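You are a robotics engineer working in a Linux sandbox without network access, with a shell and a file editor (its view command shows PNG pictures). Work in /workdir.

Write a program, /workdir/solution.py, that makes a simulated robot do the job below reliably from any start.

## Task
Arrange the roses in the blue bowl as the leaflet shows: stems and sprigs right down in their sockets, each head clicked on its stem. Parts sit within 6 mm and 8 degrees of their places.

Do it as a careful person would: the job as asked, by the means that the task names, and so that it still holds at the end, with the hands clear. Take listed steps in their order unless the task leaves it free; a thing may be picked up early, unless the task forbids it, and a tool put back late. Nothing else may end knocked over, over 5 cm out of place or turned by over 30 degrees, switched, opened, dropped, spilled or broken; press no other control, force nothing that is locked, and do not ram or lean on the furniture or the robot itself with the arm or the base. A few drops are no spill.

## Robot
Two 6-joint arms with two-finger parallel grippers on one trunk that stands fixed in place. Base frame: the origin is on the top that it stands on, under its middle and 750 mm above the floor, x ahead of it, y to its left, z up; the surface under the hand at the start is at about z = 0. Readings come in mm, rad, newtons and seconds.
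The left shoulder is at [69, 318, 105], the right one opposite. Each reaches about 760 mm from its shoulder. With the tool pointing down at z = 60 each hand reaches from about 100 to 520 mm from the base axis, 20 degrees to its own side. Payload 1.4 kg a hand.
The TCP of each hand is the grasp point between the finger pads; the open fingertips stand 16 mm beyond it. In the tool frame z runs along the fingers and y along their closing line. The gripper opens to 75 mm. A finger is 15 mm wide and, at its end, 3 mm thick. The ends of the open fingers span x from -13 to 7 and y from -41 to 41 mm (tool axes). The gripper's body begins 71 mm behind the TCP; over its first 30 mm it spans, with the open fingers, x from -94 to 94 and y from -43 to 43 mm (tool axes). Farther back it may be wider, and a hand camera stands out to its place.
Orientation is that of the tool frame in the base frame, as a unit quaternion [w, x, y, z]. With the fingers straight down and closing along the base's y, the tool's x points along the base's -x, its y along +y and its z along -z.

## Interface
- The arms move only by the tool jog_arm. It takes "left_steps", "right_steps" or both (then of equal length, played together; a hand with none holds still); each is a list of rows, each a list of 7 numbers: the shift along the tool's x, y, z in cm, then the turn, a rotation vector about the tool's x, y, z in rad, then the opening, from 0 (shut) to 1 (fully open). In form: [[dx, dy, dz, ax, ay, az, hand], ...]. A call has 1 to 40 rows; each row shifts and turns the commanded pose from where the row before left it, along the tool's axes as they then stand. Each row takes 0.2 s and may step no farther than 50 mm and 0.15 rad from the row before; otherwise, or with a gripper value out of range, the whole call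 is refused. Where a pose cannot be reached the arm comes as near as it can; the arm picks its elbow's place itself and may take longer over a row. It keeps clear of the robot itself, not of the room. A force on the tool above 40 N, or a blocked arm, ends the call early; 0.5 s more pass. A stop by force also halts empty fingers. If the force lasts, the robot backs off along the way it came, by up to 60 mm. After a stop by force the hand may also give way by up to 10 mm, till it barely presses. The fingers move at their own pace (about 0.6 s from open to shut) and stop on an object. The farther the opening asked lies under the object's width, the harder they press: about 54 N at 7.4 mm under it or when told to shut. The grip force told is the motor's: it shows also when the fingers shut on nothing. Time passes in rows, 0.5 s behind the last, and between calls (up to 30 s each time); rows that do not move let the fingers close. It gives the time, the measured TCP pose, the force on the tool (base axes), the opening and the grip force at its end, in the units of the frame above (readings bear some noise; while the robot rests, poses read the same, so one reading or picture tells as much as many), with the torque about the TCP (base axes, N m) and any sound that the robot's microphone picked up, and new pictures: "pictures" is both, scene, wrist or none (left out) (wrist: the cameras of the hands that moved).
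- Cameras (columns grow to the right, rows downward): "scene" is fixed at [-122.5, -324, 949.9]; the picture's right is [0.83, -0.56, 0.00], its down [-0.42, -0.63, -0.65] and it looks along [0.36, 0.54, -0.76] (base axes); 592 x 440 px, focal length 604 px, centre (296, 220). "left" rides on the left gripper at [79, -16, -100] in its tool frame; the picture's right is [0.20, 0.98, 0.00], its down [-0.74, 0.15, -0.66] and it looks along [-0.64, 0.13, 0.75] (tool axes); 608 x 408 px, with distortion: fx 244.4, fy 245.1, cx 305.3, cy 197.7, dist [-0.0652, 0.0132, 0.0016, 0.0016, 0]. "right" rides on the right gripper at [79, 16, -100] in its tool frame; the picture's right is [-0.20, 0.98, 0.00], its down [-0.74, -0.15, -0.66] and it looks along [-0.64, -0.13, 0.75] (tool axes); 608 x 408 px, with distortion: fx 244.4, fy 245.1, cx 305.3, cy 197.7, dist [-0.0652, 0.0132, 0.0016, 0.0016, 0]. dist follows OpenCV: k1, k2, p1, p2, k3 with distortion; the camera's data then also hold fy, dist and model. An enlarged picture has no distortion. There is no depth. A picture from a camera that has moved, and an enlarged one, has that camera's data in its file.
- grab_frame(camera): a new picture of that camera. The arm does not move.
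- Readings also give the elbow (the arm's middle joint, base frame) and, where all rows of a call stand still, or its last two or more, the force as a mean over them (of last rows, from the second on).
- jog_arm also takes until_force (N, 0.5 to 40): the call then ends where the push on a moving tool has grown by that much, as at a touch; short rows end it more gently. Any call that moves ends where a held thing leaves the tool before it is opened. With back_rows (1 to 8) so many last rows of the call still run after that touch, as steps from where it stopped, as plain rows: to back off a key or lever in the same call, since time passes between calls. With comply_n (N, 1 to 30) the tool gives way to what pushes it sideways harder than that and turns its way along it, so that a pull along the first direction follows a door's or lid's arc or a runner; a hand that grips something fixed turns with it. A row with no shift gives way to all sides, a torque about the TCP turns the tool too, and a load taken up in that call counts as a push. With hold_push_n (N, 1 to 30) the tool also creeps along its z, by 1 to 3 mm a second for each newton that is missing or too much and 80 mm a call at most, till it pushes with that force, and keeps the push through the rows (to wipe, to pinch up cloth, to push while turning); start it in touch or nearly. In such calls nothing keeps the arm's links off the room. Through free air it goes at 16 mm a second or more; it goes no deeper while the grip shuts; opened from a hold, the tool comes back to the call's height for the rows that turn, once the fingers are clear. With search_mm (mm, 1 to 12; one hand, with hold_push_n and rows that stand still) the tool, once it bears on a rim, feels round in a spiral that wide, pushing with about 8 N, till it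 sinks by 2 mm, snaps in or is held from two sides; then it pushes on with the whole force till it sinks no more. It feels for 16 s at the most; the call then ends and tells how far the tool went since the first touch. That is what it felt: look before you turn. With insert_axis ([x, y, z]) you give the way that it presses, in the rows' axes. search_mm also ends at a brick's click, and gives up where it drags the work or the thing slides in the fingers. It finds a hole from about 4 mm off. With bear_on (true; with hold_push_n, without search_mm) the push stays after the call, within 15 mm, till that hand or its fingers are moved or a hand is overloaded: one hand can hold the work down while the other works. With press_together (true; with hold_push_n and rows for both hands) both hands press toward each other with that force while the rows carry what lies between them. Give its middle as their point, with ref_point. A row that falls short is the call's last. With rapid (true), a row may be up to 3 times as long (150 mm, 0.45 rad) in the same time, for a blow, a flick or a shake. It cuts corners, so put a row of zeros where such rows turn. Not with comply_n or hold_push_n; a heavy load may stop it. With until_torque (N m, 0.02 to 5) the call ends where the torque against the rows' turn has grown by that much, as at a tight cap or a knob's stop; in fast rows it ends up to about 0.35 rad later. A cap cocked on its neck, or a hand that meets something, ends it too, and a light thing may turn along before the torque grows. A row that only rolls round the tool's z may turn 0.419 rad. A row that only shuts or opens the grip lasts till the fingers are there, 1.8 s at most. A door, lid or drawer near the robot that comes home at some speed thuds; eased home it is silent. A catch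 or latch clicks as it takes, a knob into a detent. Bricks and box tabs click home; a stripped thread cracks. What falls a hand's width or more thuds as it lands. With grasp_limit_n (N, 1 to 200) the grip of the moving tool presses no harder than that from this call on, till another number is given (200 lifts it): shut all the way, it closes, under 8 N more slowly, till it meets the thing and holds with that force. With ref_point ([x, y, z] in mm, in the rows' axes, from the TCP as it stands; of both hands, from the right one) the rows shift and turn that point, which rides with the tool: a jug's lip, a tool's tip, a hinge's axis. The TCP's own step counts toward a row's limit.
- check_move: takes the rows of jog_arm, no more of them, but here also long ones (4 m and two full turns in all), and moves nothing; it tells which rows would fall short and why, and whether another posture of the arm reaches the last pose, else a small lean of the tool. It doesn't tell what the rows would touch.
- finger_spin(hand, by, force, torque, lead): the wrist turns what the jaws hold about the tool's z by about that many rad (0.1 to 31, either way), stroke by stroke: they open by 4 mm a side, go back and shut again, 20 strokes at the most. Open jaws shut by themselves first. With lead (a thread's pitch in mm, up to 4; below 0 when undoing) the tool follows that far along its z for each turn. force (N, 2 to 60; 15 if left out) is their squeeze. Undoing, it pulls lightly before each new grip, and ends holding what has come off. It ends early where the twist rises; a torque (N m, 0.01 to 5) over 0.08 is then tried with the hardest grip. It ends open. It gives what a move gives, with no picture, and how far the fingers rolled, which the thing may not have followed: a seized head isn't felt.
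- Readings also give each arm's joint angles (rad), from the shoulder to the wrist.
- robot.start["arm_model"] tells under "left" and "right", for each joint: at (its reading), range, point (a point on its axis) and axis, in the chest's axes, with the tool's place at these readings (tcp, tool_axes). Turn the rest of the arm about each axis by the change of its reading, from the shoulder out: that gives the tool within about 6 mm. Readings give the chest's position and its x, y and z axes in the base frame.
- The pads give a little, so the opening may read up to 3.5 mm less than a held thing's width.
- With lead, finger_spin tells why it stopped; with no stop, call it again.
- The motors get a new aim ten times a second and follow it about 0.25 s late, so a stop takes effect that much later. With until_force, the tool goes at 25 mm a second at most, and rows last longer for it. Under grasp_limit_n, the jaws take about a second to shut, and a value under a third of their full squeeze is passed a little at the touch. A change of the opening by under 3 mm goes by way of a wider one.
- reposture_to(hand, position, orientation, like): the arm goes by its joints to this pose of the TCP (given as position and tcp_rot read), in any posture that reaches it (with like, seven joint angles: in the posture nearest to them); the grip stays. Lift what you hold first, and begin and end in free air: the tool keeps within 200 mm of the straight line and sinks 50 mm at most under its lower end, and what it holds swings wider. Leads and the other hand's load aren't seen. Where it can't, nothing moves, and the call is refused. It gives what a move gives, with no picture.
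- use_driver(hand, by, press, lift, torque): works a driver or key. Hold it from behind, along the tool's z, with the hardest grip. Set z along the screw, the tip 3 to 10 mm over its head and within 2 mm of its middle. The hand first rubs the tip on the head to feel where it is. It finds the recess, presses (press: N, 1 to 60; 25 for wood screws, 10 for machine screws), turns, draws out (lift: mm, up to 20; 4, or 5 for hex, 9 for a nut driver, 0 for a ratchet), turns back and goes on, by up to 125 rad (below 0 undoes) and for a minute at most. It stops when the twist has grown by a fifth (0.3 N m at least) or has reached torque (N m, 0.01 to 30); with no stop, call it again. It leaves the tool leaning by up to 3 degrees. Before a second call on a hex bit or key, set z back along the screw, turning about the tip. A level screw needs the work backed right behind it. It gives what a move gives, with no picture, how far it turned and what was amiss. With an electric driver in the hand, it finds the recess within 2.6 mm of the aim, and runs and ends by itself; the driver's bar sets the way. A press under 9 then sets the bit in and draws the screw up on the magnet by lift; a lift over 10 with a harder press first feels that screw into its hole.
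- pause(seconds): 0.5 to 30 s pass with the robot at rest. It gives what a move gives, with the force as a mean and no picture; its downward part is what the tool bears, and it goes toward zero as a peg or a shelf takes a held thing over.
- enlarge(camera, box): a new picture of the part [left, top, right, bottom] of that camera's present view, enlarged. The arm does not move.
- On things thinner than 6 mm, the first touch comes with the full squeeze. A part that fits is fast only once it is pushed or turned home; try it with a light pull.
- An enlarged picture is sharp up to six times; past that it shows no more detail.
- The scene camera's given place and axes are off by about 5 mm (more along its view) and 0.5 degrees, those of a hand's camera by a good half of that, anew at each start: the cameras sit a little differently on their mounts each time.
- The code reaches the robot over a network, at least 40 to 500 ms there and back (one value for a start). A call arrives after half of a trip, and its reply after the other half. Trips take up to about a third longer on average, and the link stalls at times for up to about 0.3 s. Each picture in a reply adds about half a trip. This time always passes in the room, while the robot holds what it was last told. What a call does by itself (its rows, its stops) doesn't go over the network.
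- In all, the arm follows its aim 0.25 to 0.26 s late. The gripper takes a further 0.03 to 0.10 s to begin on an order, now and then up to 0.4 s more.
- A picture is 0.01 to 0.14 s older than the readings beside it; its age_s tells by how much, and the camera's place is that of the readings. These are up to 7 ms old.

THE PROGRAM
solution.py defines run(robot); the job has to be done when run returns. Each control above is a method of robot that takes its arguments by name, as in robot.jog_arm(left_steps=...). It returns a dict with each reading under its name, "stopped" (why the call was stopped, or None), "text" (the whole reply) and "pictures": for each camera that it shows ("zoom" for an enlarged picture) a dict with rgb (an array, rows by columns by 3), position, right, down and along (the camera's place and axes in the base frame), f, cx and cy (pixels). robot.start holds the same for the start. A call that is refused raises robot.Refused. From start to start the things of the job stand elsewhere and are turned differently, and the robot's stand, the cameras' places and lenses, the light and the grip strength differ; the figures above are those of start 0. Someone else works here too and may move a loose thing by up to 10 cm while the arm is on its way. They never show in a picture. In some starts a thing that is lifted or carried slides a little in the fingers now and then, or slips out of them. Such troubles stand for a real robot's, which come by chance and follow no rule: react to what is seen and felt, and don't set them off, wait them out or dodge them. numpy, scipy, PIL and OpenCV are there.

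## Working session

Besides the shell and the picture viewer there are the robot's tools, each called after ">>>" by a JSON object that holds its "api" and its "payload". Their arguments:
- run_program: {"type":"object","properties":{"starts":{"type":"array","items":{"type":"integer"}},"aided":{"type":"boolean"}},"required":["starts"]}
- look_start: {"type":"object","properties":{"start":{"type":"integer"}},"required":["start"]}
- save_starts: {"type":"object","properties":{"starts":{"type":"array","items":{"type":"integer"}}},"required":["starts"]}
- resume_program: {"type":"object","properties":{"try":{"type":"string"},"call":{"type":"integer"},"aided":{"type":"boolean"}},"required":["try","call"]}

Start 0 reads:
clock: 0.0
left_position: [188.8, 626.5, 107.0]
left_tcp_rot: [0.005, -0.003, 1.0, 0.007]
left_wrist_force: [0.0, 0.6, 0.0]
left_ft_torque: [0.02, 0.0, 0.0]
left_gripper_width: 74.9
left_grasp_force: 0.1
left_joint angles: [-1.086, 0.361, 0.0, 1.468, 1.297, 1.569, -1.08]
left_elbow: [112.9, 400.0, 351.8]
right_position: [400.3, -296.7, 116.9]
right_tcp_rot: [-0.012, 0.001, 1.0, 0.003]
right_wrist_force: [-0.6, 0.0, -0.9]
right_ft_torque: [-0.04, -0.02, 0.0]
right_gripper_width: 74.9
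right_grasp_force: 0.0
right_joint angles: [0.005, 0.464, 0.0, 1.288, 1.414, 1.566, 0.009]
right_elbow: [198.2, -299.2, 341.0]
chest position: [-0.1, 0.0, 104.9]
chest axes: [[1.0, 0.0, 0.0], [0.0, 1.0, 0.0], [0.0, 0.0, 1.0]]
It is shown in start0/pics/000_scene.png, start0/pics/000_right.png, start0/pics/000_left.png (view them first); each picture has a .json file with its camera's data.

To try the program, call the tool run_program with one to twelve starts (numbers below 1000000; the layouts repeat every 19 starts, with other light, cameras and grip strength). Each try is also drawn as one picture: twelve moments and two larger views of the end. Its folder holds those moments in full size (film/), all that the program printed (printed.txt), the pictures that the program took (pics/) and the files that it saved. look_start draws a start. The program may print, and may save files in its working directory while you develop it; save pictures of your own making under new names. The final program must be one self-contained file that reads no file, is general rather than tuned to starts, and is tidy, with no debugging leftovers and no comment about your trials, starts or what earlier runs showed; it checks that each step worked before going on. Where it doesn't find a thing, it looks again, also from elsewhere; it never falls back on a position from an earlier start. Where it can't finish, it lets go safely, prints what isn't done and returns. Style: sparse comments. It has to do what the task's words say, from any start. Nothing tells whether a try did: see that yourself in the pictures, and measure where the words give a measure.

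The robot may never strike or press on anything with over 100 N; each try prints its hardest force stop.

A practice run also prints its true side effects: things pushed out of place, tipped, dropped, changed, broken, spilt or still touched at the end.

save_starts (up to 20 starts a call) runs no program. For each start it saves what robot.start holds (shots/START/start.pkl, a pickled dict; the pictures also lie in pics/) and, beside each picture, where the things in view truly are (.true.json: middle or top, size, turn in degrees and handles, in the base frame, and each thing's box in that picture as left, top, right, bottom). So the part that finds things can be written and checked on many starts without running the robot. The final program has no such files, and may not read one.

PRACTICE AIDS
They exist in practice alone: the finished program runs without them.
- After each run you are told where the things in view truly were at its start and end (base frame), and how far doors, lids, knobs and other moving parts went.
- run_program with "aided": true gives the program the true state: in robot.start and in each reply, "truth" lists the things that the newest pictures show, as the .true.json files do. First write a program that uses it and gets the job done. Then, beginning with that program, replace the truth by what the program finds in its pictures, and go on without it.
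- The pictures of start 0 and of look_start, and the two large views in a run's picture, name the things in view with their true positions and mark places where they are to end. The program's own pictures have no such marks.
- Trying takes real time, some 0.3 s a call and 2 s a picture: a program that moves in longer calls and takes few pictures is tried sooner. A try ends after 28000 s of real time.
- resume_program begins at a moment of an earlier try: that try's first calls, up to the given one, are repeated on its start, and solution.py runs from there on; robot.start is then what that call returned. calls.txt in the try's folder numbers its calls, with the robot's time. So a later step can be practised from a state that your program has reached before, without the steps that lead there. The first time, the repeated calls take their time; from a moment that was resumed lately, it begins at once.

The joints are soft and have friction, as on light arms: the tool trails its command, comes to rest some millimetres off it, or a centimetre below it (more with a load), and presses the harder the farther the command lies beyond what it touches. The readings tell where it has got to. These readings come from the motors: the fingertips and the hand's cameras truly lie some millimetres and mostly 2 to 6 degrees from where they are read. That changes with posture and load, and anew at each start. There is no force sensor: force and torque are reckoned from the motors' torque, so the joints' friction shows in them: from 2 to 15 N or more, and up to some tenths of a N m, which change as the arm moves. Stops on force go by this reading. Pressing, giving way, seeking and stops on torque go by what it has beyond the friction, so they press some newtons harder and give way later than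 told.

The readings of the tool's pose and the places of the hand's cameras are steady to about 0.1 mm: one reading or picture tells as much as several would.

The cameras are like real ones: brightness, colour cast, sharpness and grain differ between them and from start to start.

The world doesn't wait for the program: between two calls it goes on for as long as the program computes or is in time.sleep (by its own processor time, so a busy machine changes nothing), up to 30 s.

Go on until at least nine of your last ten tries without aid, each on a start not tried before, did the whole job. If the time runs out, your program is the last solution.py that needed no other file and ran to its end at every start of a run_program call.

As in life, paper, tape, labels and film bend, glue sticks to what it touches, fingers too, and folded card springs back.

```bash
cd /workdir; ls -laR . | head -50; cat start0/pics/*.json; nproc; free -g; python3 -c "import cv2, scipy, numpy; print(cv2.__version__, scipy.__version__, numpy.__version__)"; pip list 2>/dev/null
```

```text
.:
total 16
drwxr-xr-x  4 agent agent 4096 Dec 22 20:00 .
drwxr-xr-x 22 root  root  4096 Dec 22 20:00 ..
drwxr-xr-x  2 agent agent 4096 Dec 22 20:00 pics
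drwxr-xr-x  3 agent agent 4096 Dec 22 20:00 start0

./pics:
total 8
drwxr-xr-x 2 agent agent 4096 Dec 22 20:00 .
drwxr-xr-x 4 agent agent 4096 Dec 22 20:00 ..

./start0:
total 12
drwxr-xr-x 3 agent agent 4096 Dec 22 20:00 .
drwxr-xr-x 4 agent agent 4096 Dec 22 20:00 ..
drwxr-xr-x 2 agent agent 4096 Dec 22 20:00 pics

./start0/pics:
total 1040
drwxr-xr-x 2 agent agent   4096 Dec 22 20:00 .
drwxr-xr-x 3 agent agent   4096 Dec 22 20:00 ..
-rw-r--r-- 1 agent agent    272 Jan  1  1970 000_left.json
-rw-r--r-- 1 agent agent 295511 Jan  1  1970 000_left.png
-rw-r--r-- 1 agent agent    275 Jan  1  1970 000_right.json
-rw-r--r-- 1 agent agent 314662 Jan  1  1970 000_right.png
-rw-r--r-- 1 agent agent    195 Jan  1  1970 000_scene.json
-rw-r--r-- 1 agent agent 429385 Jan  1  1970 000_scene.png
{"position": [108.9, 609.1, 206.9], "right": [-0.2081, 0.978, 0.0122], "down": [0.7303, 0.1471, 0.6671], "along": [0.6506, 0.1477, -0.7449], "f": 244.4, "cx": 305.3, "cy": 197.7, "fy": 245.1, "dist": [-0.0652, 0.0132, 0.0016, 0.0016, 0], "model": "radial", "age_s": 0.114}{"position": [323.8, -281.1, 218.5], "right": [0.2052, 0.9787, 0.0022], "down": [0.7526, -0.1592, 0.6389], "along": [0.6257, -0.1295, -0.7693], "f": 244.4, "cx": 305.3, "cy": 197.7, "fy": 245.1, "dist": [-0.0652, 0.0132, 0.0016, 0.0016, 0], "model": "radial", "age_s": 0.124}{"position": [-122.5, -324.0, 949.9], "right": [0.8306, -0.5569, 0.0], "down": [-0.4233, -0.6312, -0.6499], "along": [0.3619, 0.5398, -0.76], "f": 604.4, "cx": 296.0, "cy": 220.0, "age_s": 0.128}2
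               total        used        free      shared  buff/cache   available
Mem:               3           0           3           0           0           3
Swap:              0           0           0
4.12.0 1.16.1 2.3.5
```

View /workdir/start0/pics/000_scene.png

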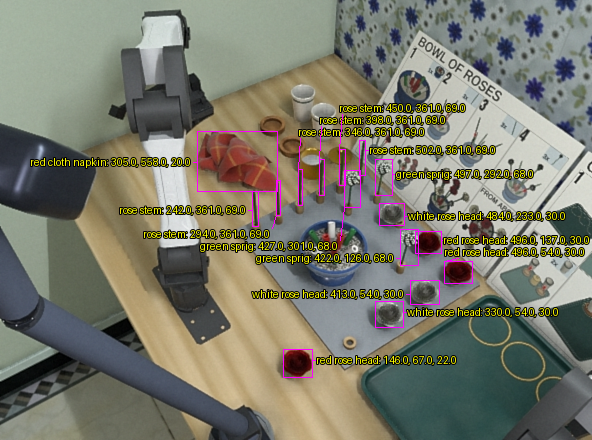

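View /workdir/start0/pics/000_right.png

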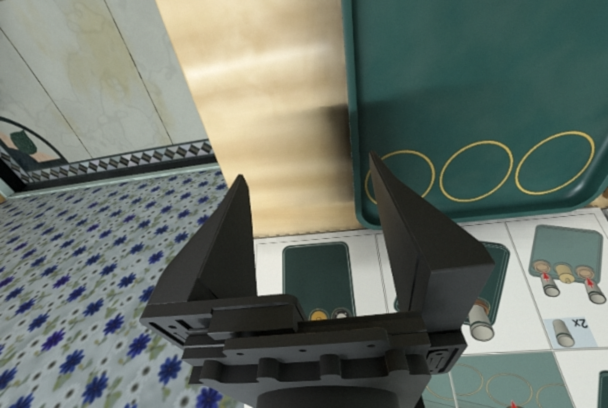

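View /workdir/start0/pics/000_left.png

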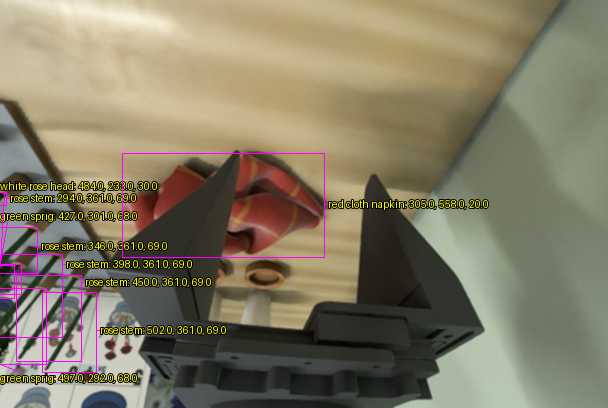

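>>> {"api": "save_starts", "payload": {"starts": [0,1,2,3,4,5,6,7,8,9,10,11,12,13,14,15,16,17,18]}}

```text
shots/0: start.pkl, pics/000_scene.true.json, pics/000_right.true.json, pics/000_left.true.json
shots/1: start.pkl, pics/000_scene.true.json, pics/000_right.true.json, pics/000_left.true.json
shots/2: start.pkl, pics/000_scene.true.json, pics/000_right.true.json, pics/000_left.true.json
shots/3: start.pkl, pics/000_scene.true.json, pics/000_right.true.json, pics/000_left.true.json
shots/4: start.pkl, pics/000_scene.true.json, pics/000_right.true.json, pics/000_left.true.json
shots/5: start.pkl, pics/000_scene.true.json, pics/000_right.true.json, pics/000_left.true.json
shots/6: start.pkl, pics/000_scene.true.json, pics/000_right.true.json, pics/000_left.true.json
shots/7: start.pkl, pics/000_scene.true.json, pics/000_right.true.json, pics/000_left.true.json
shots/8: start.pkl, pics/000_scene.true.json, pics/000_right.true.json, pics/000_left.true.json
shots/9: start.pkl, pics/000_scene.true.json, pics/000_right.true.json, pics/000_left.true.json
shots/10: start.pkl, pics/000_scene.true.json, pics/000_right.true.json, pics/000_left.true.json
shots/11: start.pkl, pics/000_scene.true.json, pics/000_right.true.json, pics/000_left.true.json
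shots/12: start.pkl, pics/000_scene.true.json, pics/000_right.true.json, pics/000_left.true.json
shots/13: start.pkl, pics/000_scene.true.json, pics/000_right.true.json, pics/000_left.true.json
shots/14: start.pkl, pics/000_scene.true.json, pics/000_right.true.json, pics/000_left.true.json
shots/15: start.pkl, pics/000_scene.true.json, pics/000_right.true.json, pics/000_left.true.json
shots/16: start.pkl, pics/000_scene.true.json, pics/000_right.true.json, pics/000_left.true.json
shots/17: start.pkl, pics/000_scene.true.json, pics/000_right.true.json, pics/000_left.true.json
shots/18: start.pkl, pics/000_scene.true.json, pics/000_right.true.json, pics/000_left.true.json
```

```bash
cd /workdir; ls -R shots/0; cat shots/0/pics/000_scene.true.json; python3 -c "
import pickle
d=pickle.load(open('shots/0/start.pkl','rb'))
for k,v in d.items():
    if k=='pictures':
        for c,p in v.items(): print(c,{a:(b if a!='rgb' else b.shape) for a,b in p.items()})
    else: print(k,repr(v))
"
python3 -c "
import cv2,numpy as np
for g,(a,b) in enumerate([(0,6),(6,12),(12,19)]):
    ims=[cv2.imread(f'shots/{i}/pics/000_scene.png') for i in range(a,b)]
    for i,im in zip(range(a,b),ims): cv2.putText(im,str(i),(5,25),0,1,(0,255,255),2)
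    while len(ims)%3: ims.append(ims[0]*0)
    cv2.imwrite(f'/tmp/m{g}.png',np.vstack([np.hstack(ims[i:i+3]) for i in range(0,len(ims),3)]))
"
```

```text
shots/0:
pics
start.pkl

shots/0/pics:
000_left.json
000_left.png
000_left.true.json
000_right.json
000_right.png
000_right.true.json
000_scene.json
000_scene.png
000_scene.true.json
{"time_s": 0.0, "things": [{"name": "rose stem", "centre": [242.0, 361.0, 69.0], "size": [6.0, 6.0, 122.0], "yaw": -90.0, "tilt": 0, "foot_top_z": [8.0, 130.0], "box": [252, 191, 258, 226]}, {"name": "rose stem", "centre": [294.0, 361.0, 69.0], "size": [6.0, 6.0, 122.0], "yaw": -90.0, "tilt": 0, "foot_top_z": [8.0, 130.0], "box": [276, 180, 280, 215]}, {"name": "green sprig", "centre": [497.0, 292.0, 68.0], "size": [32.0, 32.0, 120.0], "yaw": -90.0, "tilt": 2, "foot_top_z": [8.0, 129.0], "box": [375, 159, 392, 195]}, {"name": "rose stem", "centre": [346.0, 361.0, 69.0], "size": [6.0, 6.0, 122.0], "yaw": -90.0, "tilt": 0, "foot_top_z": [8.0, 130.0], "box": [298, 169, 302, 205]}, {"name": "rose stem", "centre": [398.0, 361.0, 69.0], "size": [6.0, 6.0, 122.0], "yaw": -90.0, "tilt": 0, "foot_top_z": [8.0, 130.0], "box": [319, 159, 324, 195]}, {"name": "green sprig", "centre": [427.0, 301.0, 68.0], "size": [32.0, 32.0, 120.0], "yaw": -93.0, "tilt": 0, "foot_top_z": [8.0, 128.0], "box": [344, 170, 360, 207]}, {"name": "rose stem", "centre": [450.0, 361.0, 69.0], "size": [6.0, 6.0, 122.0], "yaw": -90.0, "tilt": 0, "foot_top_z": [8.0, 130.0], "box": [339, 149, 345, 185]}, {"name": "rose stem", "centre": [502.0, 361.0, 69.0], "size": [6.0, 6.0, 122.0], "yaw": -90.0, "tilt": 0, "foot_top_z": [8.0, 130.0], "box": [359, 140, 365, 175]}, {"name": "green sprig", "centre": [422.0, 126.0, 68.0], "size": [32.0, 32.0, 120.0], "yaw": -90.0, "tilt": 2, "foot_top_z":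 [8.0, 129.0], "box": [400, 229, 418, 265]}, {"name": "red rose head", "centre": [146.0, 67.0, 22.0], "size": [49.0, 49.0, 44.0], "yaw": -57.0, "tilt": 0, "foot_top_z": [0.0, 44.0], "box": [283, 349, 312, 377]}, {"name": "white rose head", "centre": [330.0, 54.0, 30.0], "size": [49.0, 49.0, 44.0], "yaw": -50.0, "tilt": 0, "foot_top_z": [8.0, 52.0], "box": [375, 301, 403, 327]}, {"name": "red rose head", "centre": [496.0, 54.0, 30.0], "size": [49.0, 49.0, 44.0], "yaw": -10.0, "tilt": 0, "foot_top_z": [8.0, 52.0], "box": [444, 261, 472, 283]}, {"name": "white rose head", "centre": [413.0, 54.0, 30.0], "size": [49.0, 49.0, 44.0], "yaw": 30.0, "tilt": 0, "foot_top_z": [8.0, 52.0], "box": [410, 280, 439, 304]}, {"name": "red rose head", "centre": [496.0, 137.0, 30.0], "size": [49.0, 49.0, 44.0], "yaw": 70.0, "tilt": 0, "foot_top_z": [8.0, 52.0], "box": [415, 231, 441, 253]}, {"name": "white rose head", "centre": [484.0, 233.0, 30.0], "size": [49.0, 49.0, 44.0], "yaw": 68.0, "tilt": 0, "foot_top_z": [8.0, 52.0], "box": [379, 203, 404, 225]}, {"name": "red cloth napkin", "centre": [305.0, 558.0, 20.0], "corners": [[301.0, 466.0, 15.0], [357.0, 468.0, 2.0], [330.0, 662.0, 1.0], [241.0, 619.0, 10.0]], "top_z": 63.0, "own_corners": [[343.0, 545.0, 1.0], [339.0, 443.0, 1.0], [367.0, 500.0, 24.0], [301.0, 664.0, 1.0]], "lies_open": 0.2, "box": [197, 131, 277, 191]}]}stopped None
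text 'clock: 0.0\nleft_position: [188.8, 626.5, 107.0]\nleft_tcp_rot: [0.005, -0.003, 1.0, 0.007]\nleft_wrist_force: [0.0, 0.6, 0.0]\nleft_ft_torque: [0.02, 0.0, 0.0]\nleft_gripper_width: 74.9\nleft_grasp_force: 0.1\nleft_joint angles: [-1.086, 0.361, 0.0, 1.468, 1.297, 1.569, -1.08]\nleft_elbow: [112.9, 400.0, 351.8]\nright_position: [400.3, -296.7, 116.9]\nright_tcp_rot: [-0.012, 0.001, 1.0, 0.003]\nright_wrist_force: [-0.6, 0.0, -0.9]\nright_ft_torque: [-0.04, -0.02, 0.0]\nright_gripper_width: 74.9\nright_grasp_force: 0.0\nright_joint angles: [0.005, 0.464, 0.0, 1.288, 1.414, 1.566, 0.009]\nright_elbow: [198.2, -299.2, 341.0]\nchest position: [-0.1, 0.0, 104.9]\nchest axes: [[1.0, 0.0, 0.0], [0.0, 1.0, 0.0], [0.0, 0.0, 1.0]]'
clock 0.0
left_position [188.8, 626.5, 107.0]
left_tcp_rot [0.005, -0.003, 1.0, 0.007]
left_wrist_force [0.0, 0.6, 0.0]
left_ft_torque [0.02, 0.0, 0.0]
left_gripper_width 74.9
left_grasp_force 0.1
left_joint angles [-1.086, 0.361, 0.0, 1.468, 1.297, 1.569, -1.08]
left_elbow [112.9, 400.0, 351.8]
right_position [400.3, -296.7, 116.9]
right_tcp_rot [-0.012, 0.001, 1.0, 0.003]
right_wrist_force [-0.6, 0.0, -0.9]
right_ft_torque [-0.04, -0.02, 0.0]
right_gripper_width 74.9
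right_grasp_force 0.0
right_joint angles [0.005, 0.464, 0.0, 1.288, 1.414, 1.566, 0.009]
right_elbow [198.2, -299.2, 341.0]
chest position [-0.1, 0.0, 104.9]
chest axes [[1.0, 0.0, 0.0], [0.0, 1.0, 0.0], [0.0, 0.0, 1.0]]
scene {'position': array([-122.5, -324. ,  949.9]), 'right': array([ 0.8306, -0.5569,  0.    ]), 'down': array([-0.4233, -0.6312, -0.6499]), 'along': array([ 0.3619,  0.5398, -0.76  ]), 'f': 604.4, 'cx': 296.0, 'cy': 220.0, 'age_s': 0.128, 'rgb': (440, 592, 3)}
right {'position': array([ 323.8, -281.1,  218.5]), 'right': array([0.2052, 0.9787, 0.0022]), 'down': array([ 0.7526, -0.1592,  0.6389]), 'along': array([ 0.6257, -0.1295, -0.7693]), 'f': 244.4, 'cx': 305.3, 'cy': 197.7, 'fy': 245.1, 'dist': array([-0.0652,  0.0132,  0.0016,  0.0016,  0.    ]), 'model': 'radial', 'age_s': 0.124, 'rgb': (408, 608, 3)}
left {'position': array([108.9, 609.1, 206.9]), 'right': array([-0.2081,  0.978 ,  0.0122]), 'down': array([0.7303, 0.1471, 0.6671]), 'along': array([ 0.6506,  0.1477, -0.7449]), 'f': 244.4, 'cx': 305.3, 'cy': 197.7, 'fy': 245.1, 'dist': array([-0.0652,  0.0132,  0.0016,  0.0016,  0.    ]), 'model': 'radial', 'age_s': 0.114, 'rgb': (408, 608, 3)}
arm_model {'left': {'at': [-1.08559, 0.36163, 0.0, 1.46695, 1.29608, 1.56818, -1.07966], 'range': [[-2.58309, 3.01942], [-1.53589, 2.05949], [0.0, 0.0], [0.03491, 3.05433], [-1.53589, 1.53589], [0.03491, 3.10669], [-2.05949, 2.05949]], 'point': [[60.0, 300.0, -40.9], [69.4, 317.7, 0.0], [69.4, 317.7, 0.0], [112.9, 400.3, 247.0], [230.5, 623.4, 242.5], [249.5, 659.4, 169.2], [231.5, 625.0, 133.2]], 'axis': [[0.0, 0.0, -1.0], [-0.8846, 0.4664, 0.0], [0.0, 0.0, 0.0], [-0.8846, 0.4664, 0.0], [-0.8846, 0.4664, 0.0], [0.4664, 0.8844, 0.0169], [-0.0102, -0.0137, 0.9999]], 'slides': [False, False, False, False, False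, False, False], 'tcp': [188.8, 626.5, 1.8], 'tool_axes': [[-0.9999, -0.0058, -0.0103], [-0.006, 0.9999, 0.0137], [0.0102, 0.0137, -0.9999]]}, 'right': {'at': [0.00611, 0.46356, 0.0, 1.2884, 1.41337, 1.56521, 0.00785], 'range': [[-2.58309, 3.01942], [-1.53589, 2.05949], [0.0, 0.0], [0.03491, 3.05433], [-1.53589, 1.53589], [0.03491, 3.10669], [-2.05949, 2.05949]], 'point': [[60.0, -300.0, -40.9], [80.0, -299.9, 0.0], [80.0, -299.9, 0.0], [198.1, -299.1, 236.2], [449.9, -297.6, 251.0], [487.6, -297.4, 176.1], [447.3, -297.5, 141.8]], 'axis': [[0.0, 0.0, 1.0], [-0.006, 1.0, 0.0], [0.0, 0.0, 0.0], [-0.006, 1.0, 0.0], [-0.006, 1.0, 0.0], [-0.9997, -0.006, 0.0238], [-0.0238, 0.0055, -0.9997]], 'slides': [False, False, False, False, False, False, False], 'tcp': [400.2, -296.7, 11.9], 'tool_axes': [[-0.9997, 0.0018, 0.0238], [0.002, 1.0, 0.0054], [-0.0238, 0.0055, -0.9997]]}}
```

View /tmp/m0.png

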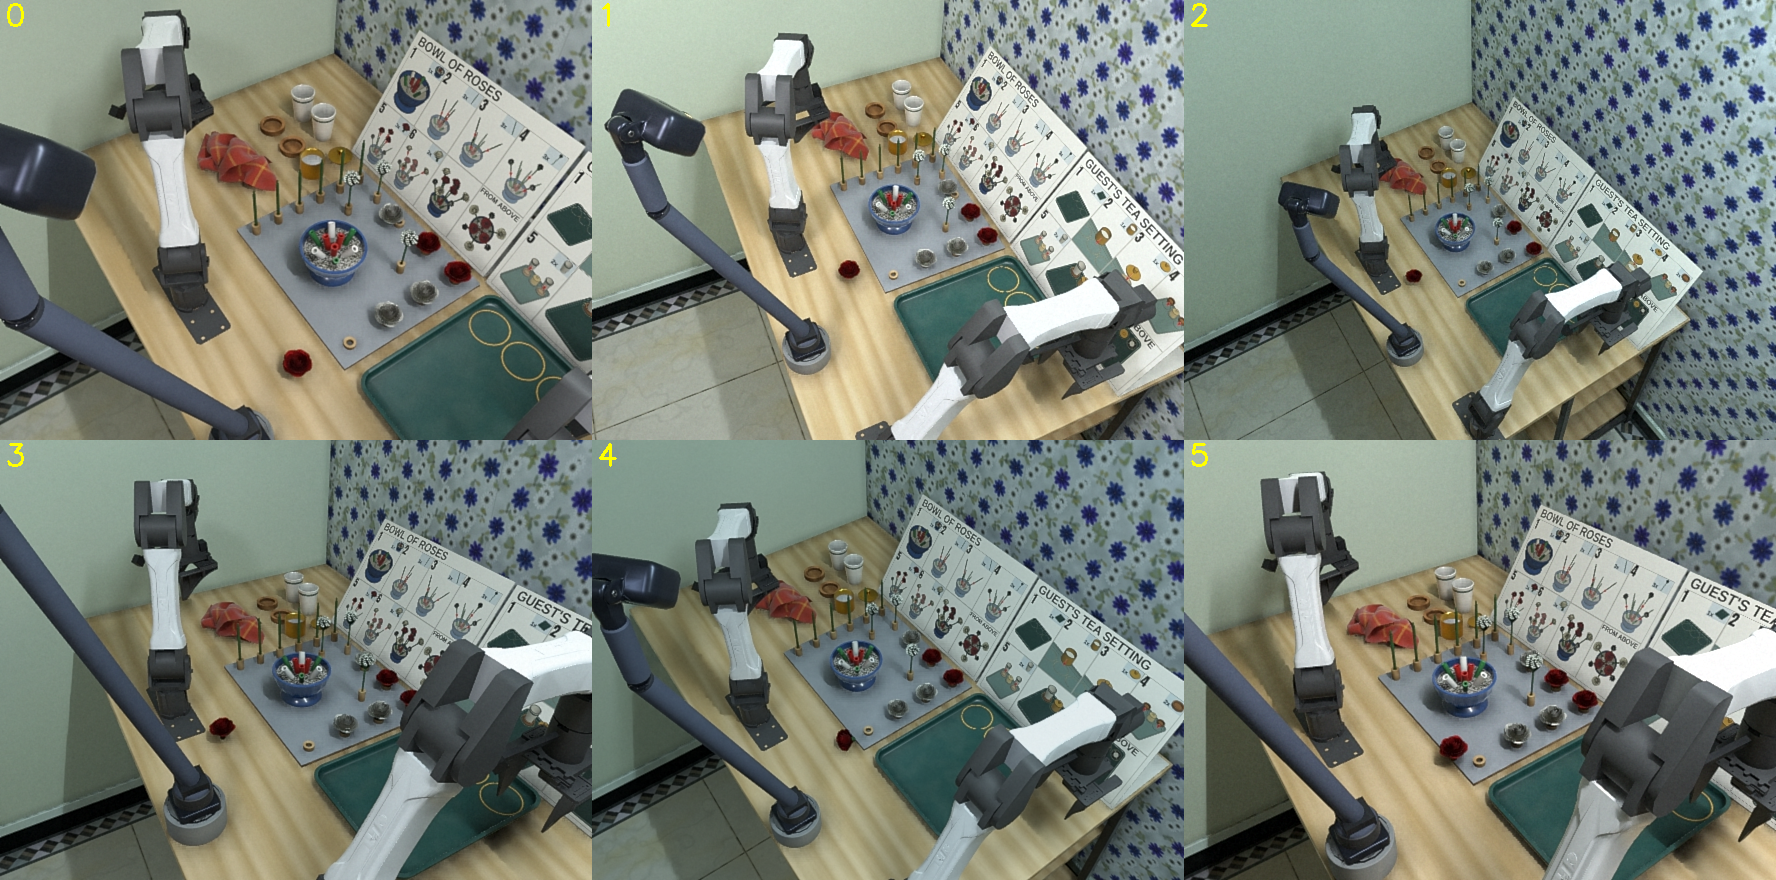

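View /tmp/m1.png

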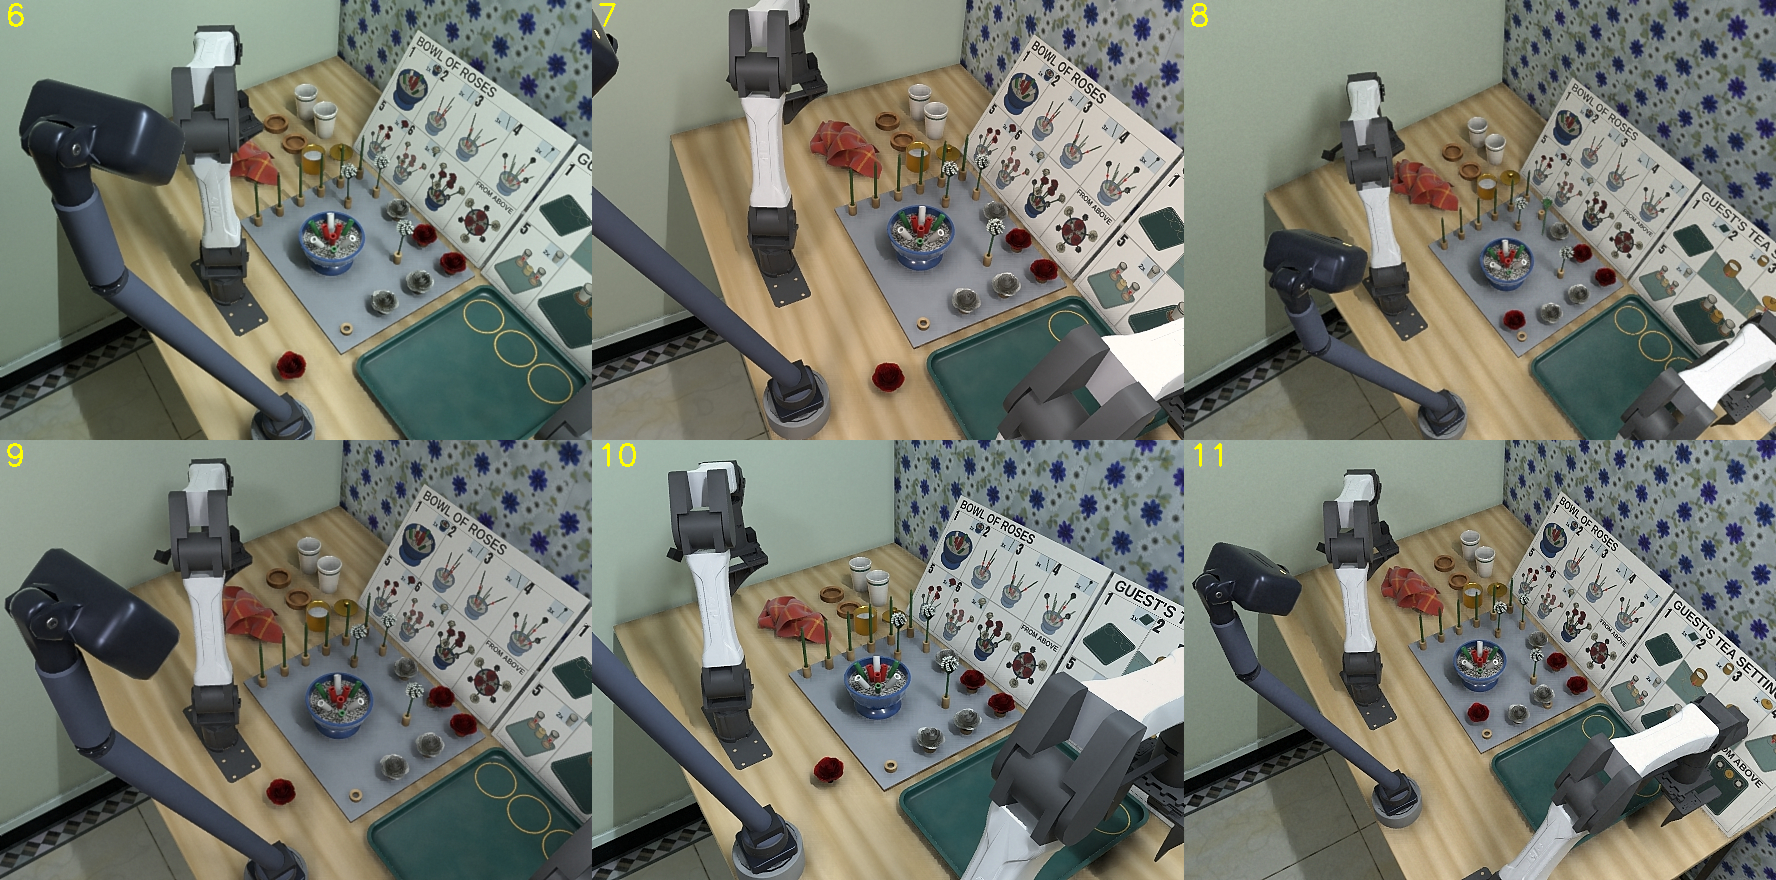

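View /tmp/m2.png

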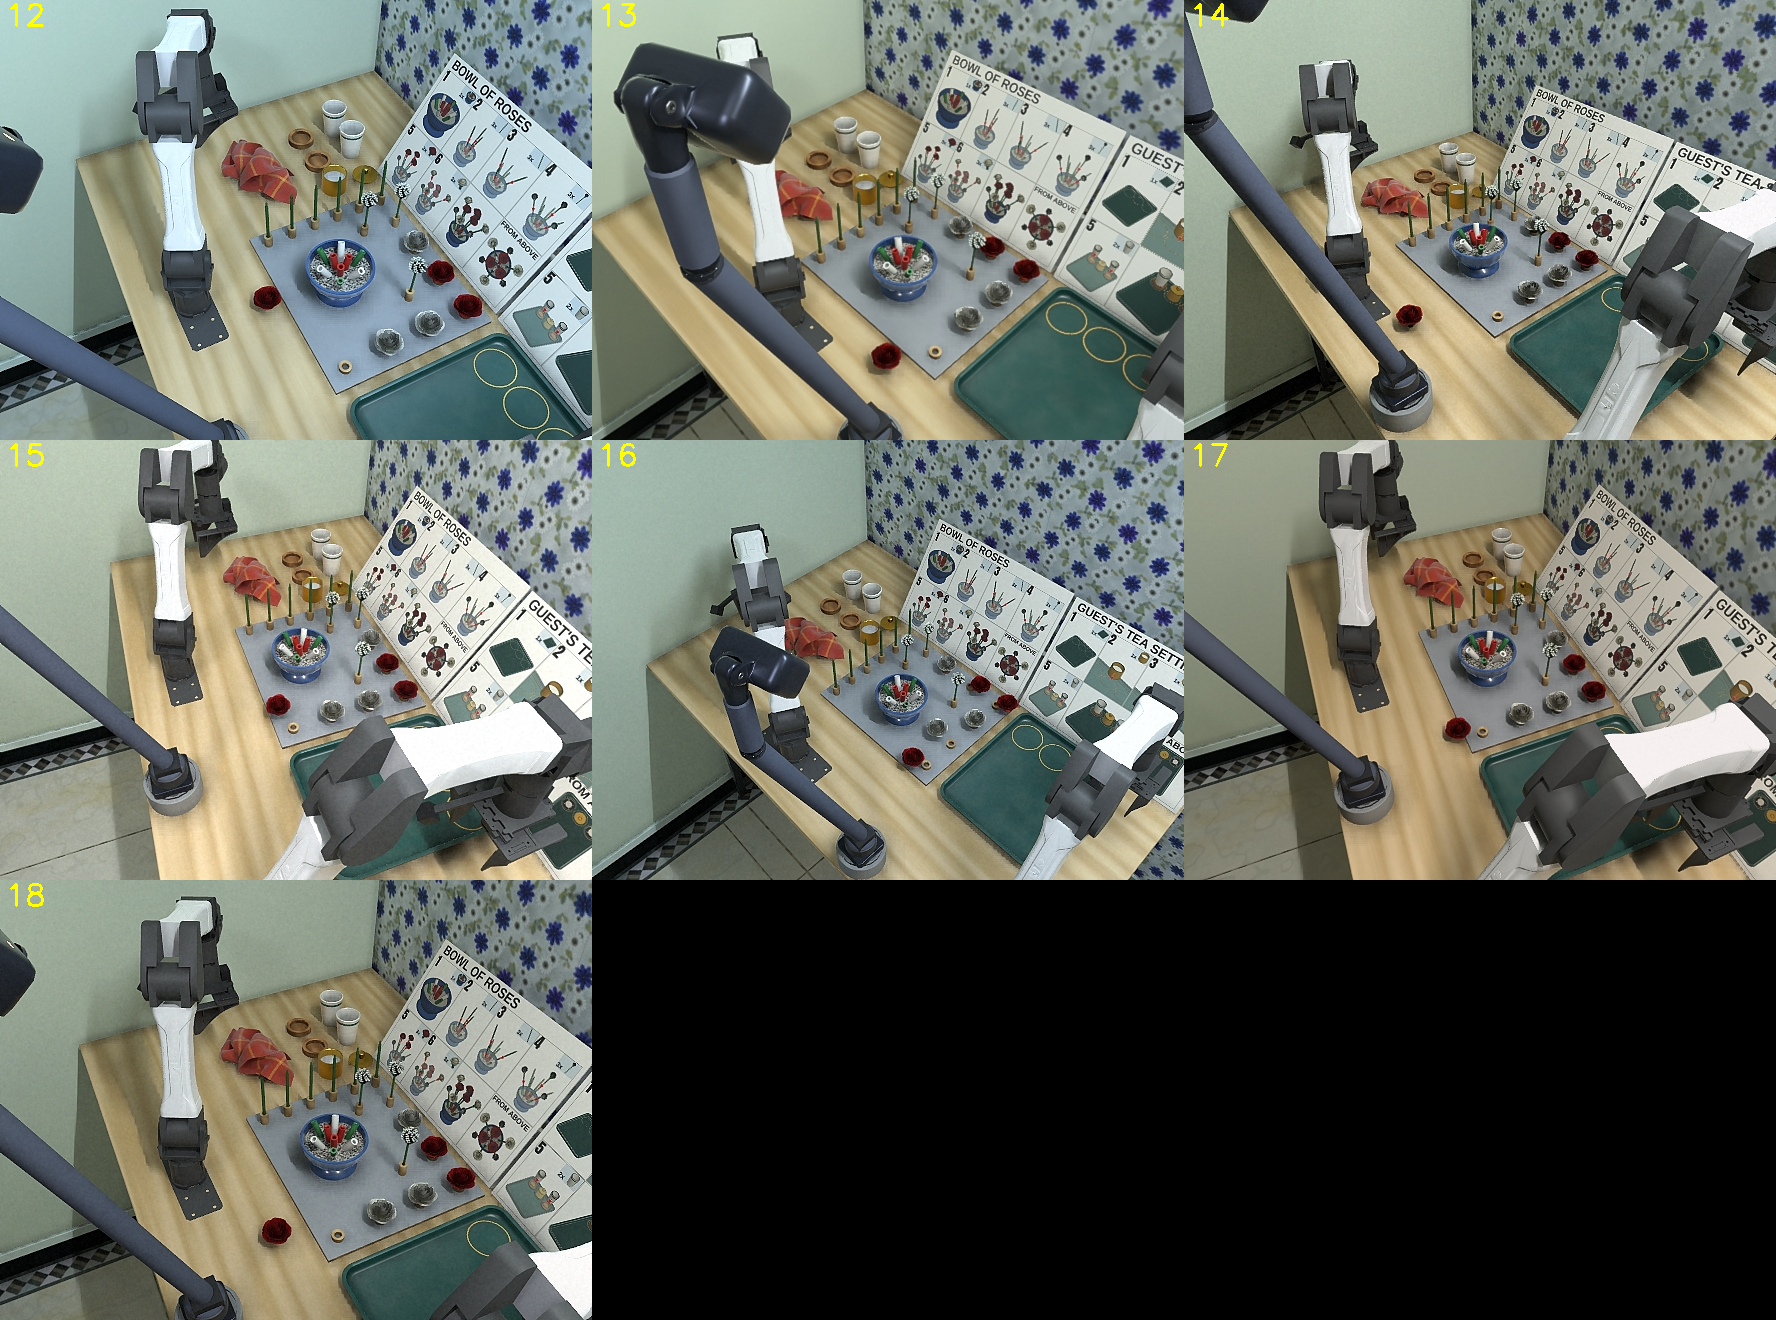

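```bash
cd /workdir; python3 -c "
import pickle,json
for i in range(19):
    d=pickle.load(open(f'shots/{i}/start.pkl','rb'))
    p=d['pictures']['scene']
    print(i,'cam',p['position'],p['f'],'L',d['left_position'],'R',d['right_position'],d['arm_model']['left']['point'][0],d['chest position'])
    t=json.load(open(f'shots/{i}/pics/000_scene.true.json'))['things']
    for n in sorted(set(x['name'] for x in t)):
        if 'napkin' in n: continue
        print('   ',n,[(*[int(v) for v in x['centre']],x.get('yaw'),x.get('tilt')) for x in t if x['name']==n])
"
```

```text
0 cam [-122.5 -324.   949.9] 604.4 L [188.8, 626.5, 107.0] R [400.3, -296.7, 116.9] [60.0, 300.0, -40.9] [-0.1, 0.0, 104.9]
    green sprig [(497, 292, 68, -90.0, 2), (427, 301, 68, -93.0, 0), (422, 126, 68, -90.0, 2)]
    red rose head [(146, 67, 22, -57.0, 0), (496, 54, 30, -10.0, 0), (496, 137, 30, 70.0, 0)]
    rose stem [(242, 361, 69, -90.0, 0), (294, 361, 69, -90.0, 0), (346, 361, 69, -90.0, 0), (398, 361, 69, -90.0, 0), (450, 361, 69, -90.0, 0), (502, 361, 69, -90.0, 0)]
    white rose head [(330, 54, 30, -50.0, 0), (413, 54, 30, 30.0, 0), (484, 233, 30, 68.0, 0)]
1 cam [ -92.  -631.7 1179.7] 604.4 L [159.7, 541.7, 136.3] R [398.5, -296.5, 118.0] [60.0, 300.0, -40.9] [-0.0, 0.2, 105.1]
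    green sprig [(497, 342, 68, -90.0, 2), (427, 349, 68, -90.0, 2), (422, 176, 68, -90.0, 2)]
    red rose head [(156, 151, 22, 162.0, 0), (496, 104, 30, -10.0, 0), (496, 187, 30, 70.0, 0)]
    rose stem [(242, 411, 69, -90.0, 0), (294, 411, 69, -90.0, 0), (346, 411, 69, -90.0, 0), (398, 411, 69, -90.0, 0), (450, 411, 69, -90.0, 0), (502, 411, 69, -90.0, 0)]
    white rose head [(330, 104, 30, -50.0, 0), (413, 104, 30, 30.0, 0), (482, 285, 30, 11.0, 0)]
2 cam [-276.6 -813.8 1512.5] 604.4 L [160.1, 541.4, 137.8] R [397.5, -296.9, 121.7] [60.0, 300.0, -40.9] [-0.0, -0.1, 105.0]
    green sprig [(497, 342, 68, -90.0, 2), (427, 349, 68, -90.0, 2), (422, 176, 68, -90.0, 2)]
    green tea tray [(372, -84, 10, -90.0, 0)]
    red rose head [(134, 196, 22, -25.0, 0), (497, 82, 30, -176.0, 0), (496, 187, 30, 70.0, 0)]
    rose stem [(242, 411, 69, -90.0, 0), (294, 411, 69, -90.0, 0), (346, 411, 69, -90.0, 0), (398, 411, 69, -90.0, 0), (450, 411, 69, -90.0, 0)]
    white rose head [(330, 104, 30, -50.0, 0), (413, 104, 30, 30.0, 0), (496, 270, 30, 110.0, 0)]
3 cam [-137.9 -570.   710.6] 526.1 L [189.3, 627.6, 112.6] R [399.0, -296.3, 118.9] [60.0, 300.0, -40.9] [-0.1, -0.1, 105.1]
    green sprig [(497, 292, 68, -90.0, 2), (427, 299, 68, -90.0, 2), (422, 126, 68, -90.0, 2)]
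    red rose head [(116, 168, 22, 38.0, 0), (496, 54, 30, -10.0, 0), (496, 137, 30, 70.0, 0)]
    rose stem [(242, 361, 69, -90.0, 0), (294, 361, 69, -90.0, 0), (346, 361, 69, -90.0, 0), (398, 361, 69, -90.0, 0), (450, 361, 69, -90.0, 0), (502, 361, 69, -90.0, 0)]
    white rose head [(330, 54, 30, -50.0, 0), (413, 54, 30, 30.0, 0), (496, 220, 30, 110.0, 0)]
4 cam [-197.2 -601.6 1127.7] 604.4 L [159.0, 541.1, 130.2] R [398.5, -296.3, 119.1] [60.0, 300.0, -40.9] [0.1, -0.1, 105.0]
    green sprig [(497, 342, 68, -90.0, 2), (427, 349, 68, -90.0, 2), (422, 176, 68, -90.0, 2)]
    red rose head [(191, 109, 17, 78.0, 58), (496, 104, 30, -10.0, 0), (496, 187, 30, 70.0, 0)]
    rose stem [(242, 411, 69, -90.0, 0), (294, 411, 69, -90.0, 0), (346, 411, 69, -90.0, 0), (398, 411, 69, -90.0, 0), (450, 411, 69, -90.0, 0), (502, 411, 69, -90.0, 0)]
    white rose head [(330, 104, 30, -50.0, 0), (413, 104, 30, 30.0, 0), (496, 270, 30, 110.0, 0)]
5 cam [-141.2 -520.   717.9] 552.0 L [189.8, 628.0, 115.4] R [398.5, -296.4, 119.7] [60.0, 300.0, -40.9] [-0.1, -0.1, 105.1]
    green sprig [(497, 292, 68, -90.0, 2), (427, 299, 68, -90.0, 2), (422, 126, 68, -90.0, 2)]
    red rose head [(216, 89, 30, -117.0, 0), (496, 54, 30, -10.0, 0), (496, 137, 30, 70.0, 0)]
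    rose stem [(242, 361, 69, -90.0, 0), (294, 361, 69, -90.0, 0), (346, 361, 69, -90.0, 0), (398, 361, 69, -90.0, 0), (450, 361, 69, -90.0, 0), (502, 361, 69, -90.0, 0)]
    white rose head [(330, 54, 30, -50.0, 0), (413, 54, 30, 30.0, 0), (496, 220, 30, 110.0, 0)]
6 cam [-183.8 -333.3  952. ] 604.4 L [161.1, 543.5, 125.6] R [398.7, -297.0, 125.0] [60.0, 300.0, -40.9] [-0.1, -0.0, 105.0]
    green sprig [(447, 342, 68, -90.0, 2), (375, 352, 68, -86.0, 3), (372, 176, 68, -90.0, 2)]
    red rose head [(71, 89, 22, -87.0, 0), (446, 104, 30, -10.0, 0), (446, 187, 30, 70.0, 0)]
    rose stem [(192, 411, 69, -90.0, 0), (244, 411, 69, -90.0, 0), (296, 411, 69, -90.0, 0), (348, 411, 69, -90.0, 0), (400, 411, 69, -90.0, 0), (452, 411, 69, -90.0, 0)]
    white rose head [(280, 104, 30, -50.0, 0), (363, 104, 30, 30.0, 0), (446, 270, 30, 110.0, 0)]
7 cam [ -66.9 -449.9  870.3] 588.9 L [187.9, 624.4, 115.1] R [395.5, -296.7, 123.2] [60.0, 300.0, -40.9] [0.1, -0.1, 104.9]
    green sprig [(497, 292, 68, -90.0, 2), (427, 299, 68, -90.0, 2), (422, 126, 68, -90.0, 2)]
    red rose head [(145, -21, 22, 161.0, 0), (496, 54, 30, -10.0, 0), (496, 137, 30, 70.0, 0)]
    rose stem [(242, 361, 69, -90.0, 0), (294, 361, 69, -90.0, 0), (346, 361, 69, -90.0, 0), (398, 361, 69, -90.0, 0), (450, 361, 69, -90.0, 0), (502, 361, 69, -90.0, 0)]
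    white rose head [(330, 54, 30, -50.0, 0), (413, 54, 30, 30.0, 0), (496, 220, 30, 110.0, 0)]
8 cam [-195.2 -397.6 1255.5] 604.4 L [185.9, 624.4, 112.8] R [398.5, -296.5, 119.2] [60.0, 300.0, -40.9] [0.1, -0.1, 105.2]
    green sprig [(508, 289, 16, 133.0, 84), (427, 299, 68, -90.0, 2), (422, 126, 68, -90.0, 2)]
    red rose head [(251, 88, 30, 4.0, 0), (496, 54, 30, -10.0, 0), (496, 137, 30, 70.0, 0)]
    rose stem [(242, 361, 69, -90.0, 0), (294, 361, 69, -90.0, 0), (346, 361, 69, -90.0, 0), (398, 361, 69, -90.0, 0), (450, 361, 69, -90.0, 0), (502, 361, 69, -90.0, 0)]
    white rose head [(330, 54, 30, -50.0, 0), (413, 54, 30, 30.0, 0), (496, 220, 30, 110.0, 0)]
9 cam [-171.5 -334.2  964.4] 604.4 L [185.7, 625.3, 97.3] R [397.5, -296.6, 120.4] [60.0, 300.0, -40.9] [0.0, 0.1, 105.0]
    green sprig [(447, 292, 68, -90.0, 2), (377, 299, 68, -90.0, 2), (372, 126, 68, -90.0, 2)]
    red rose head [(88, 125, 22, 144.0, 0), (446, 54, 30, -10.0, 0), (456, 124, 30, 98.0, 0)]
    rose stem [(192, 361, 69, -90.0, 0), (244, 361, 69, -90.0, 0), (296, 361, 69, -90.0, 0), (348, 361, 69, -90.0, 0), (400, 361, 69, -90.0, 0), (452, 361, 69, -90.0, 0)]
    white rose head [(280, 54, 30, -50.0, 0), (363, 54, 30, 30.0, 0), (446, 220, 30, 110.0, 0)]
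10 cam [-125.3 -524.7  761.1] 575.3 L [187.7, 629.8, 116.5] R [398.0, -296.7, 119.3] [60.0, 300.0, -40.9] [0.0, -0.1, 105.0]
    green sprig [(497, 292, 68, -90.0, 2), (427, 299, 68, -90.0, 2), (422, 126, 68, -90.0, 2)]
    red rose head [(150, 94, 22, 66.0, 0), (496, 54, 30, -10.0, 0), (496, 137, 30, 70.0, 0)]
    rose stem [(242, 361, 69, -90.0, 0), (294, 361, 69, -90.0, 0), (346, 361, 69, -90.0, 0), (398, 361, 69, -90.0, 0), (450, 361, 69, -90.0, 0), (502, 361, 69, -90.0, 0)]
    white rose head [(330, 54, 30, -50.0, 0), (413, 54, 30, 30.0, 0), (496, 220, 30, 110.0, 0)]
11 cam [-150.2 -586.8 1164.8] 604.4 L [186.5, 627.7, 107.4] R [398.2, -296.7, 116.8] [60.0, 300.0, -40.9] [-0.0, 0.1, 104.8]
    green sprig [(497, 295, 68, -90.0, 1), (428, 300, 68, -90.0, 2), (421, 127, 68, -90.0, 1)]
    red rose head [(252, 101, 30, -84.0, 0), (496, 54, 30, -10.0, 0), (496, 137, 30, 70.0, 0)]
    rose stem [(242, 361, 69, -90.0, 0), (294, 361, 69, -90.0, 0), (346, 361, 69, -90.0, 0), (398, 361, 69, -90.0, 0), (450, 361, 69, -90.0, 0), (502, 361, 69, -90.0, 0)]
    white rose head [(330, 54, 30, -50.0, 0), (410, 70, 30, -104.0, 0), (496, 220, 30, 110.0, 0)]
12 cam [ -38.  -354.   945.3] 604.4 L [189.0, 627.2, 117.9] R [395.8, -296.3, 122.5] [60.0, 300.0, -40.9] [-0.0, 0.0, 105.1]
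    green sprig [(497, 292, 68, -90.0, 2), (427, 299, 68, -90.0, 2), (422, 126, 68, -90.0, 2)]
    red rose head [(182, 232, 22, 24.0, 0), (496, 54, 30, -10.0, 0), (496, 137, 30, 70.0, 0)]
    rose stem [(242, 361, 69, -90.0, 0), (294, 361, 69, -90.0, 0), (346, 361, 69, -90.0, 0), (398, 361, 69, -90.0, 0), (450, 361, 69, -90.0, 0), (502, 361, 69, -90.0, 0)]
    white rose head [(330, 54, 30, -50.0, 0), (413, 54, 30, 30.0, 0), (496, 220, 30, 110.0, 0)]
13 cam [-276.5 -325.8  892.4] 604.4 L [188.3, 625.1, 107.8] R [398.1, -295.9, 120.0] [60.0, 300.0, -40.9] [0.0, 0.1, 105.0]
    green sprig [(447, 292, 68, -90.0, 2), (377, 299, 68, -90.0, 2), (372, 126, 68, -90.0, 2)]
    red rose head [(124, 99, 22, 178.0, 0), (446, 54, 30, -10.0, 0), (446, 137, 30, 70.0, 0)]
    rose stem [(192, 361, 69, -90.0, 0), (244, 361, 69, -90.0, 0), (296, 361, 69, -90.0, 0), (348, 361, 69, -90.0, 0), (400, 361, 69, -90.0, 0), (452, 361, 69, -90.0, 0)]
    white rose head [(280, 54, 30, -50.0, 0), (363, 54, 30, 30.0, 0), (446, 220, 30, 110.0, 0)]
14 cam [-231.8 -504.4  736.1] 520.8 L [187.2, 627.8, 112.4] R [398.1, -296.4, 118.9] [60.0, 300.0, -40.9] [0.1, 0.1, 105.2]
    green sprig [(497, 292, 68, -90.0, 2), (427, 299, 68, -90.0, 2), (422, 126, 68, -90.0, 2)]
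    red rose head [(106, 149, 22, -164.0, 0), (496, 54, 30, -10.0, 0), (496, 137, 30, 70.0, 0)]
    rose stem [(242, 361, 69, -90.0, 0), (294, 361, 69, -90.0, 0), (346, 361, 69, -90.0, 0), (398, 361, 69, -90.0, 0), (450, 361, 69, -90.0, 0), (502, 361, 69, -90.0, 0)]
    white rose head [(330, 54, 30, -50.0, 0), (413, 54, 30, 30.0, 0), (496, 220, 30, 110.0, 0)]
15 cam [  44.8 -515.6  817.2] 496.0 L [189.2, 627.1, 112.8] R [398.2, -297.2, 120.2] [60.0, 300.0, -40.9] [0.2, -0.1, 104.9]
    green sprig [(497, 292, 68, -90.0, 2), (427, 299, 68, -90.0, 2), (422, 126, 68, -90.0, 2)]
    red rose head [(231, 103, 30, -98.0, 0), (496, 54, 30, -10.0, 0), (496, 137, 30, 70.0, 0)]
    rose stem [(242, 361, 69, -90.0, 0), (294, 361, 69, -90.0, 0), (346, 361, 69, -90.0, 0), (398, 361, 69, -90.0, 0), (450, 361, 69, -90.0, 0), (502, 361, 69, -90.0, 0)]
    white rose head [(330, 54, 30, -50.0, 0), (413, 54, 30, 30.0, 0), (496, 220, 30, 110.0, 0)]
16 cam [-335.4 -437.6 1178.8] 604.4 L [189.4, 627.4, 111.8] R [398.6, -297.0, 118.2] [60.0, 300.0, -40.9] [0.0, 0.0, 104.8]
    green sprig [(497, 292, 68, -90.0, 2), (427, 299, 68, -90.0, 2), (422, 126, 68, -90.0, 2)]
    red rose head [(230, 81, 30, -55.0, 0), (505, 31, 30, -3.0, 0), (504, 114, 30, -104.0, 0)]
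    rose stem [(242, 361, 69, -90.0, 0), (294, 361, 69, -90.0, 0), (346, 361, 69, -90.0, 0), (398, 361, 69, -90.0, 0), (450, 361, 69, -90.0, 0), (502, 361, 69, -90.0, 0)]
    white rose head [(328, 98, 30, 169.0, 0), (413, 54, 30, 30.0, 0), (496, 220, 30, 110.0, 0)]
17 cam [  22.  -500.6  835.1] 505.7 L [187.9, 631.2, 115.8] R [398.6, -297.0, 119.3] [60.0, 300.0, -40.9] [-0.2, 0.1, 105.1]
    green sprig [(497, 292, 68, -90.0, 2), (427, 299, 68, -90.0, 2), (422, 126, 68, -90.0, 2)]
    red rose head [(201, 70, 22, 179.0, 0), (496, 54, 30, -10.0, 0), (496, 137, 30, 70.0, 0)]
    rose stem [(242, 361, 69, -90.0, 0), (294, 361, 69, -90.0, 0), (346, 361, 69, -90.0, 0), (398, 361, 69, -90.0, 0), (450, 361, 69, -90.0, 0), (502, 361, 69, -90.0, 0)]
    white rose head [(330, 54, 30, -50.0, 0), (413, 54, 30, 30.0, 0), (496, 220, 30, 110.0, 0)]
18 cam [ -51.1 -446.1  878.2] 604.4 L [187.9, 627.9, 110.2] R [398.5, -296.2, 119.2] [60.0, 300.0, -40.9] [-0.2, -0.1, 105.0]
    green sprig [(497, 292, 68, -90.0, 2), (427, 299, 68, -90.0, 2), (422, 126, 68, -90.0, 2)]
    red rose head [(154, 98, 22, 110.0, 0), (496, 54, 30, -10.0, 0), (496, 137, 30, 70.0, 0)]
    rose stem [(242, 361, 69, -90.0, 0), (294, 361, 69, -90.0, 0), (346, 361, 69, -90.0, 0), (398, 361, 69, -90.0, 0), (450, 361, 69, -90.0, 0), (502, 361, 69, -90.0, 0)]
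    white rose head [(330, 54, 30, -50.0, 0), (413, 54, 30, 30.0, 0), (496, 220, 30, 110.0, 0)]
```

```bash
cd /workdir; cat > solution.py <<'EOF'
import numpy as np, cv2
def run(robot):
    boxes=[[360,25,592,280],[385,40,475,130],[420,60,510,150],[460,85,550,175],[490,120,580,210],[350,100,430,180],[385,135,465,215],[420,160,500,240],[450,180,530,260],[290,205,380,295],[230,130,410,240],[370,190,490,330],[270,320,370,390]]
    for b in boxes:
        r=robot.enlarge(camera='scene',box=b)
        print(r['text'], r['pictures'].keys(), r['pictures']['zoom']['rgb'].shape, {k:v for k,v in r['pictures']['zoom'].items() if k!='rgb'})
    print(robot.start.get('truth'))
    print(dir(robot))
EOF
```

```text
(no output)
```

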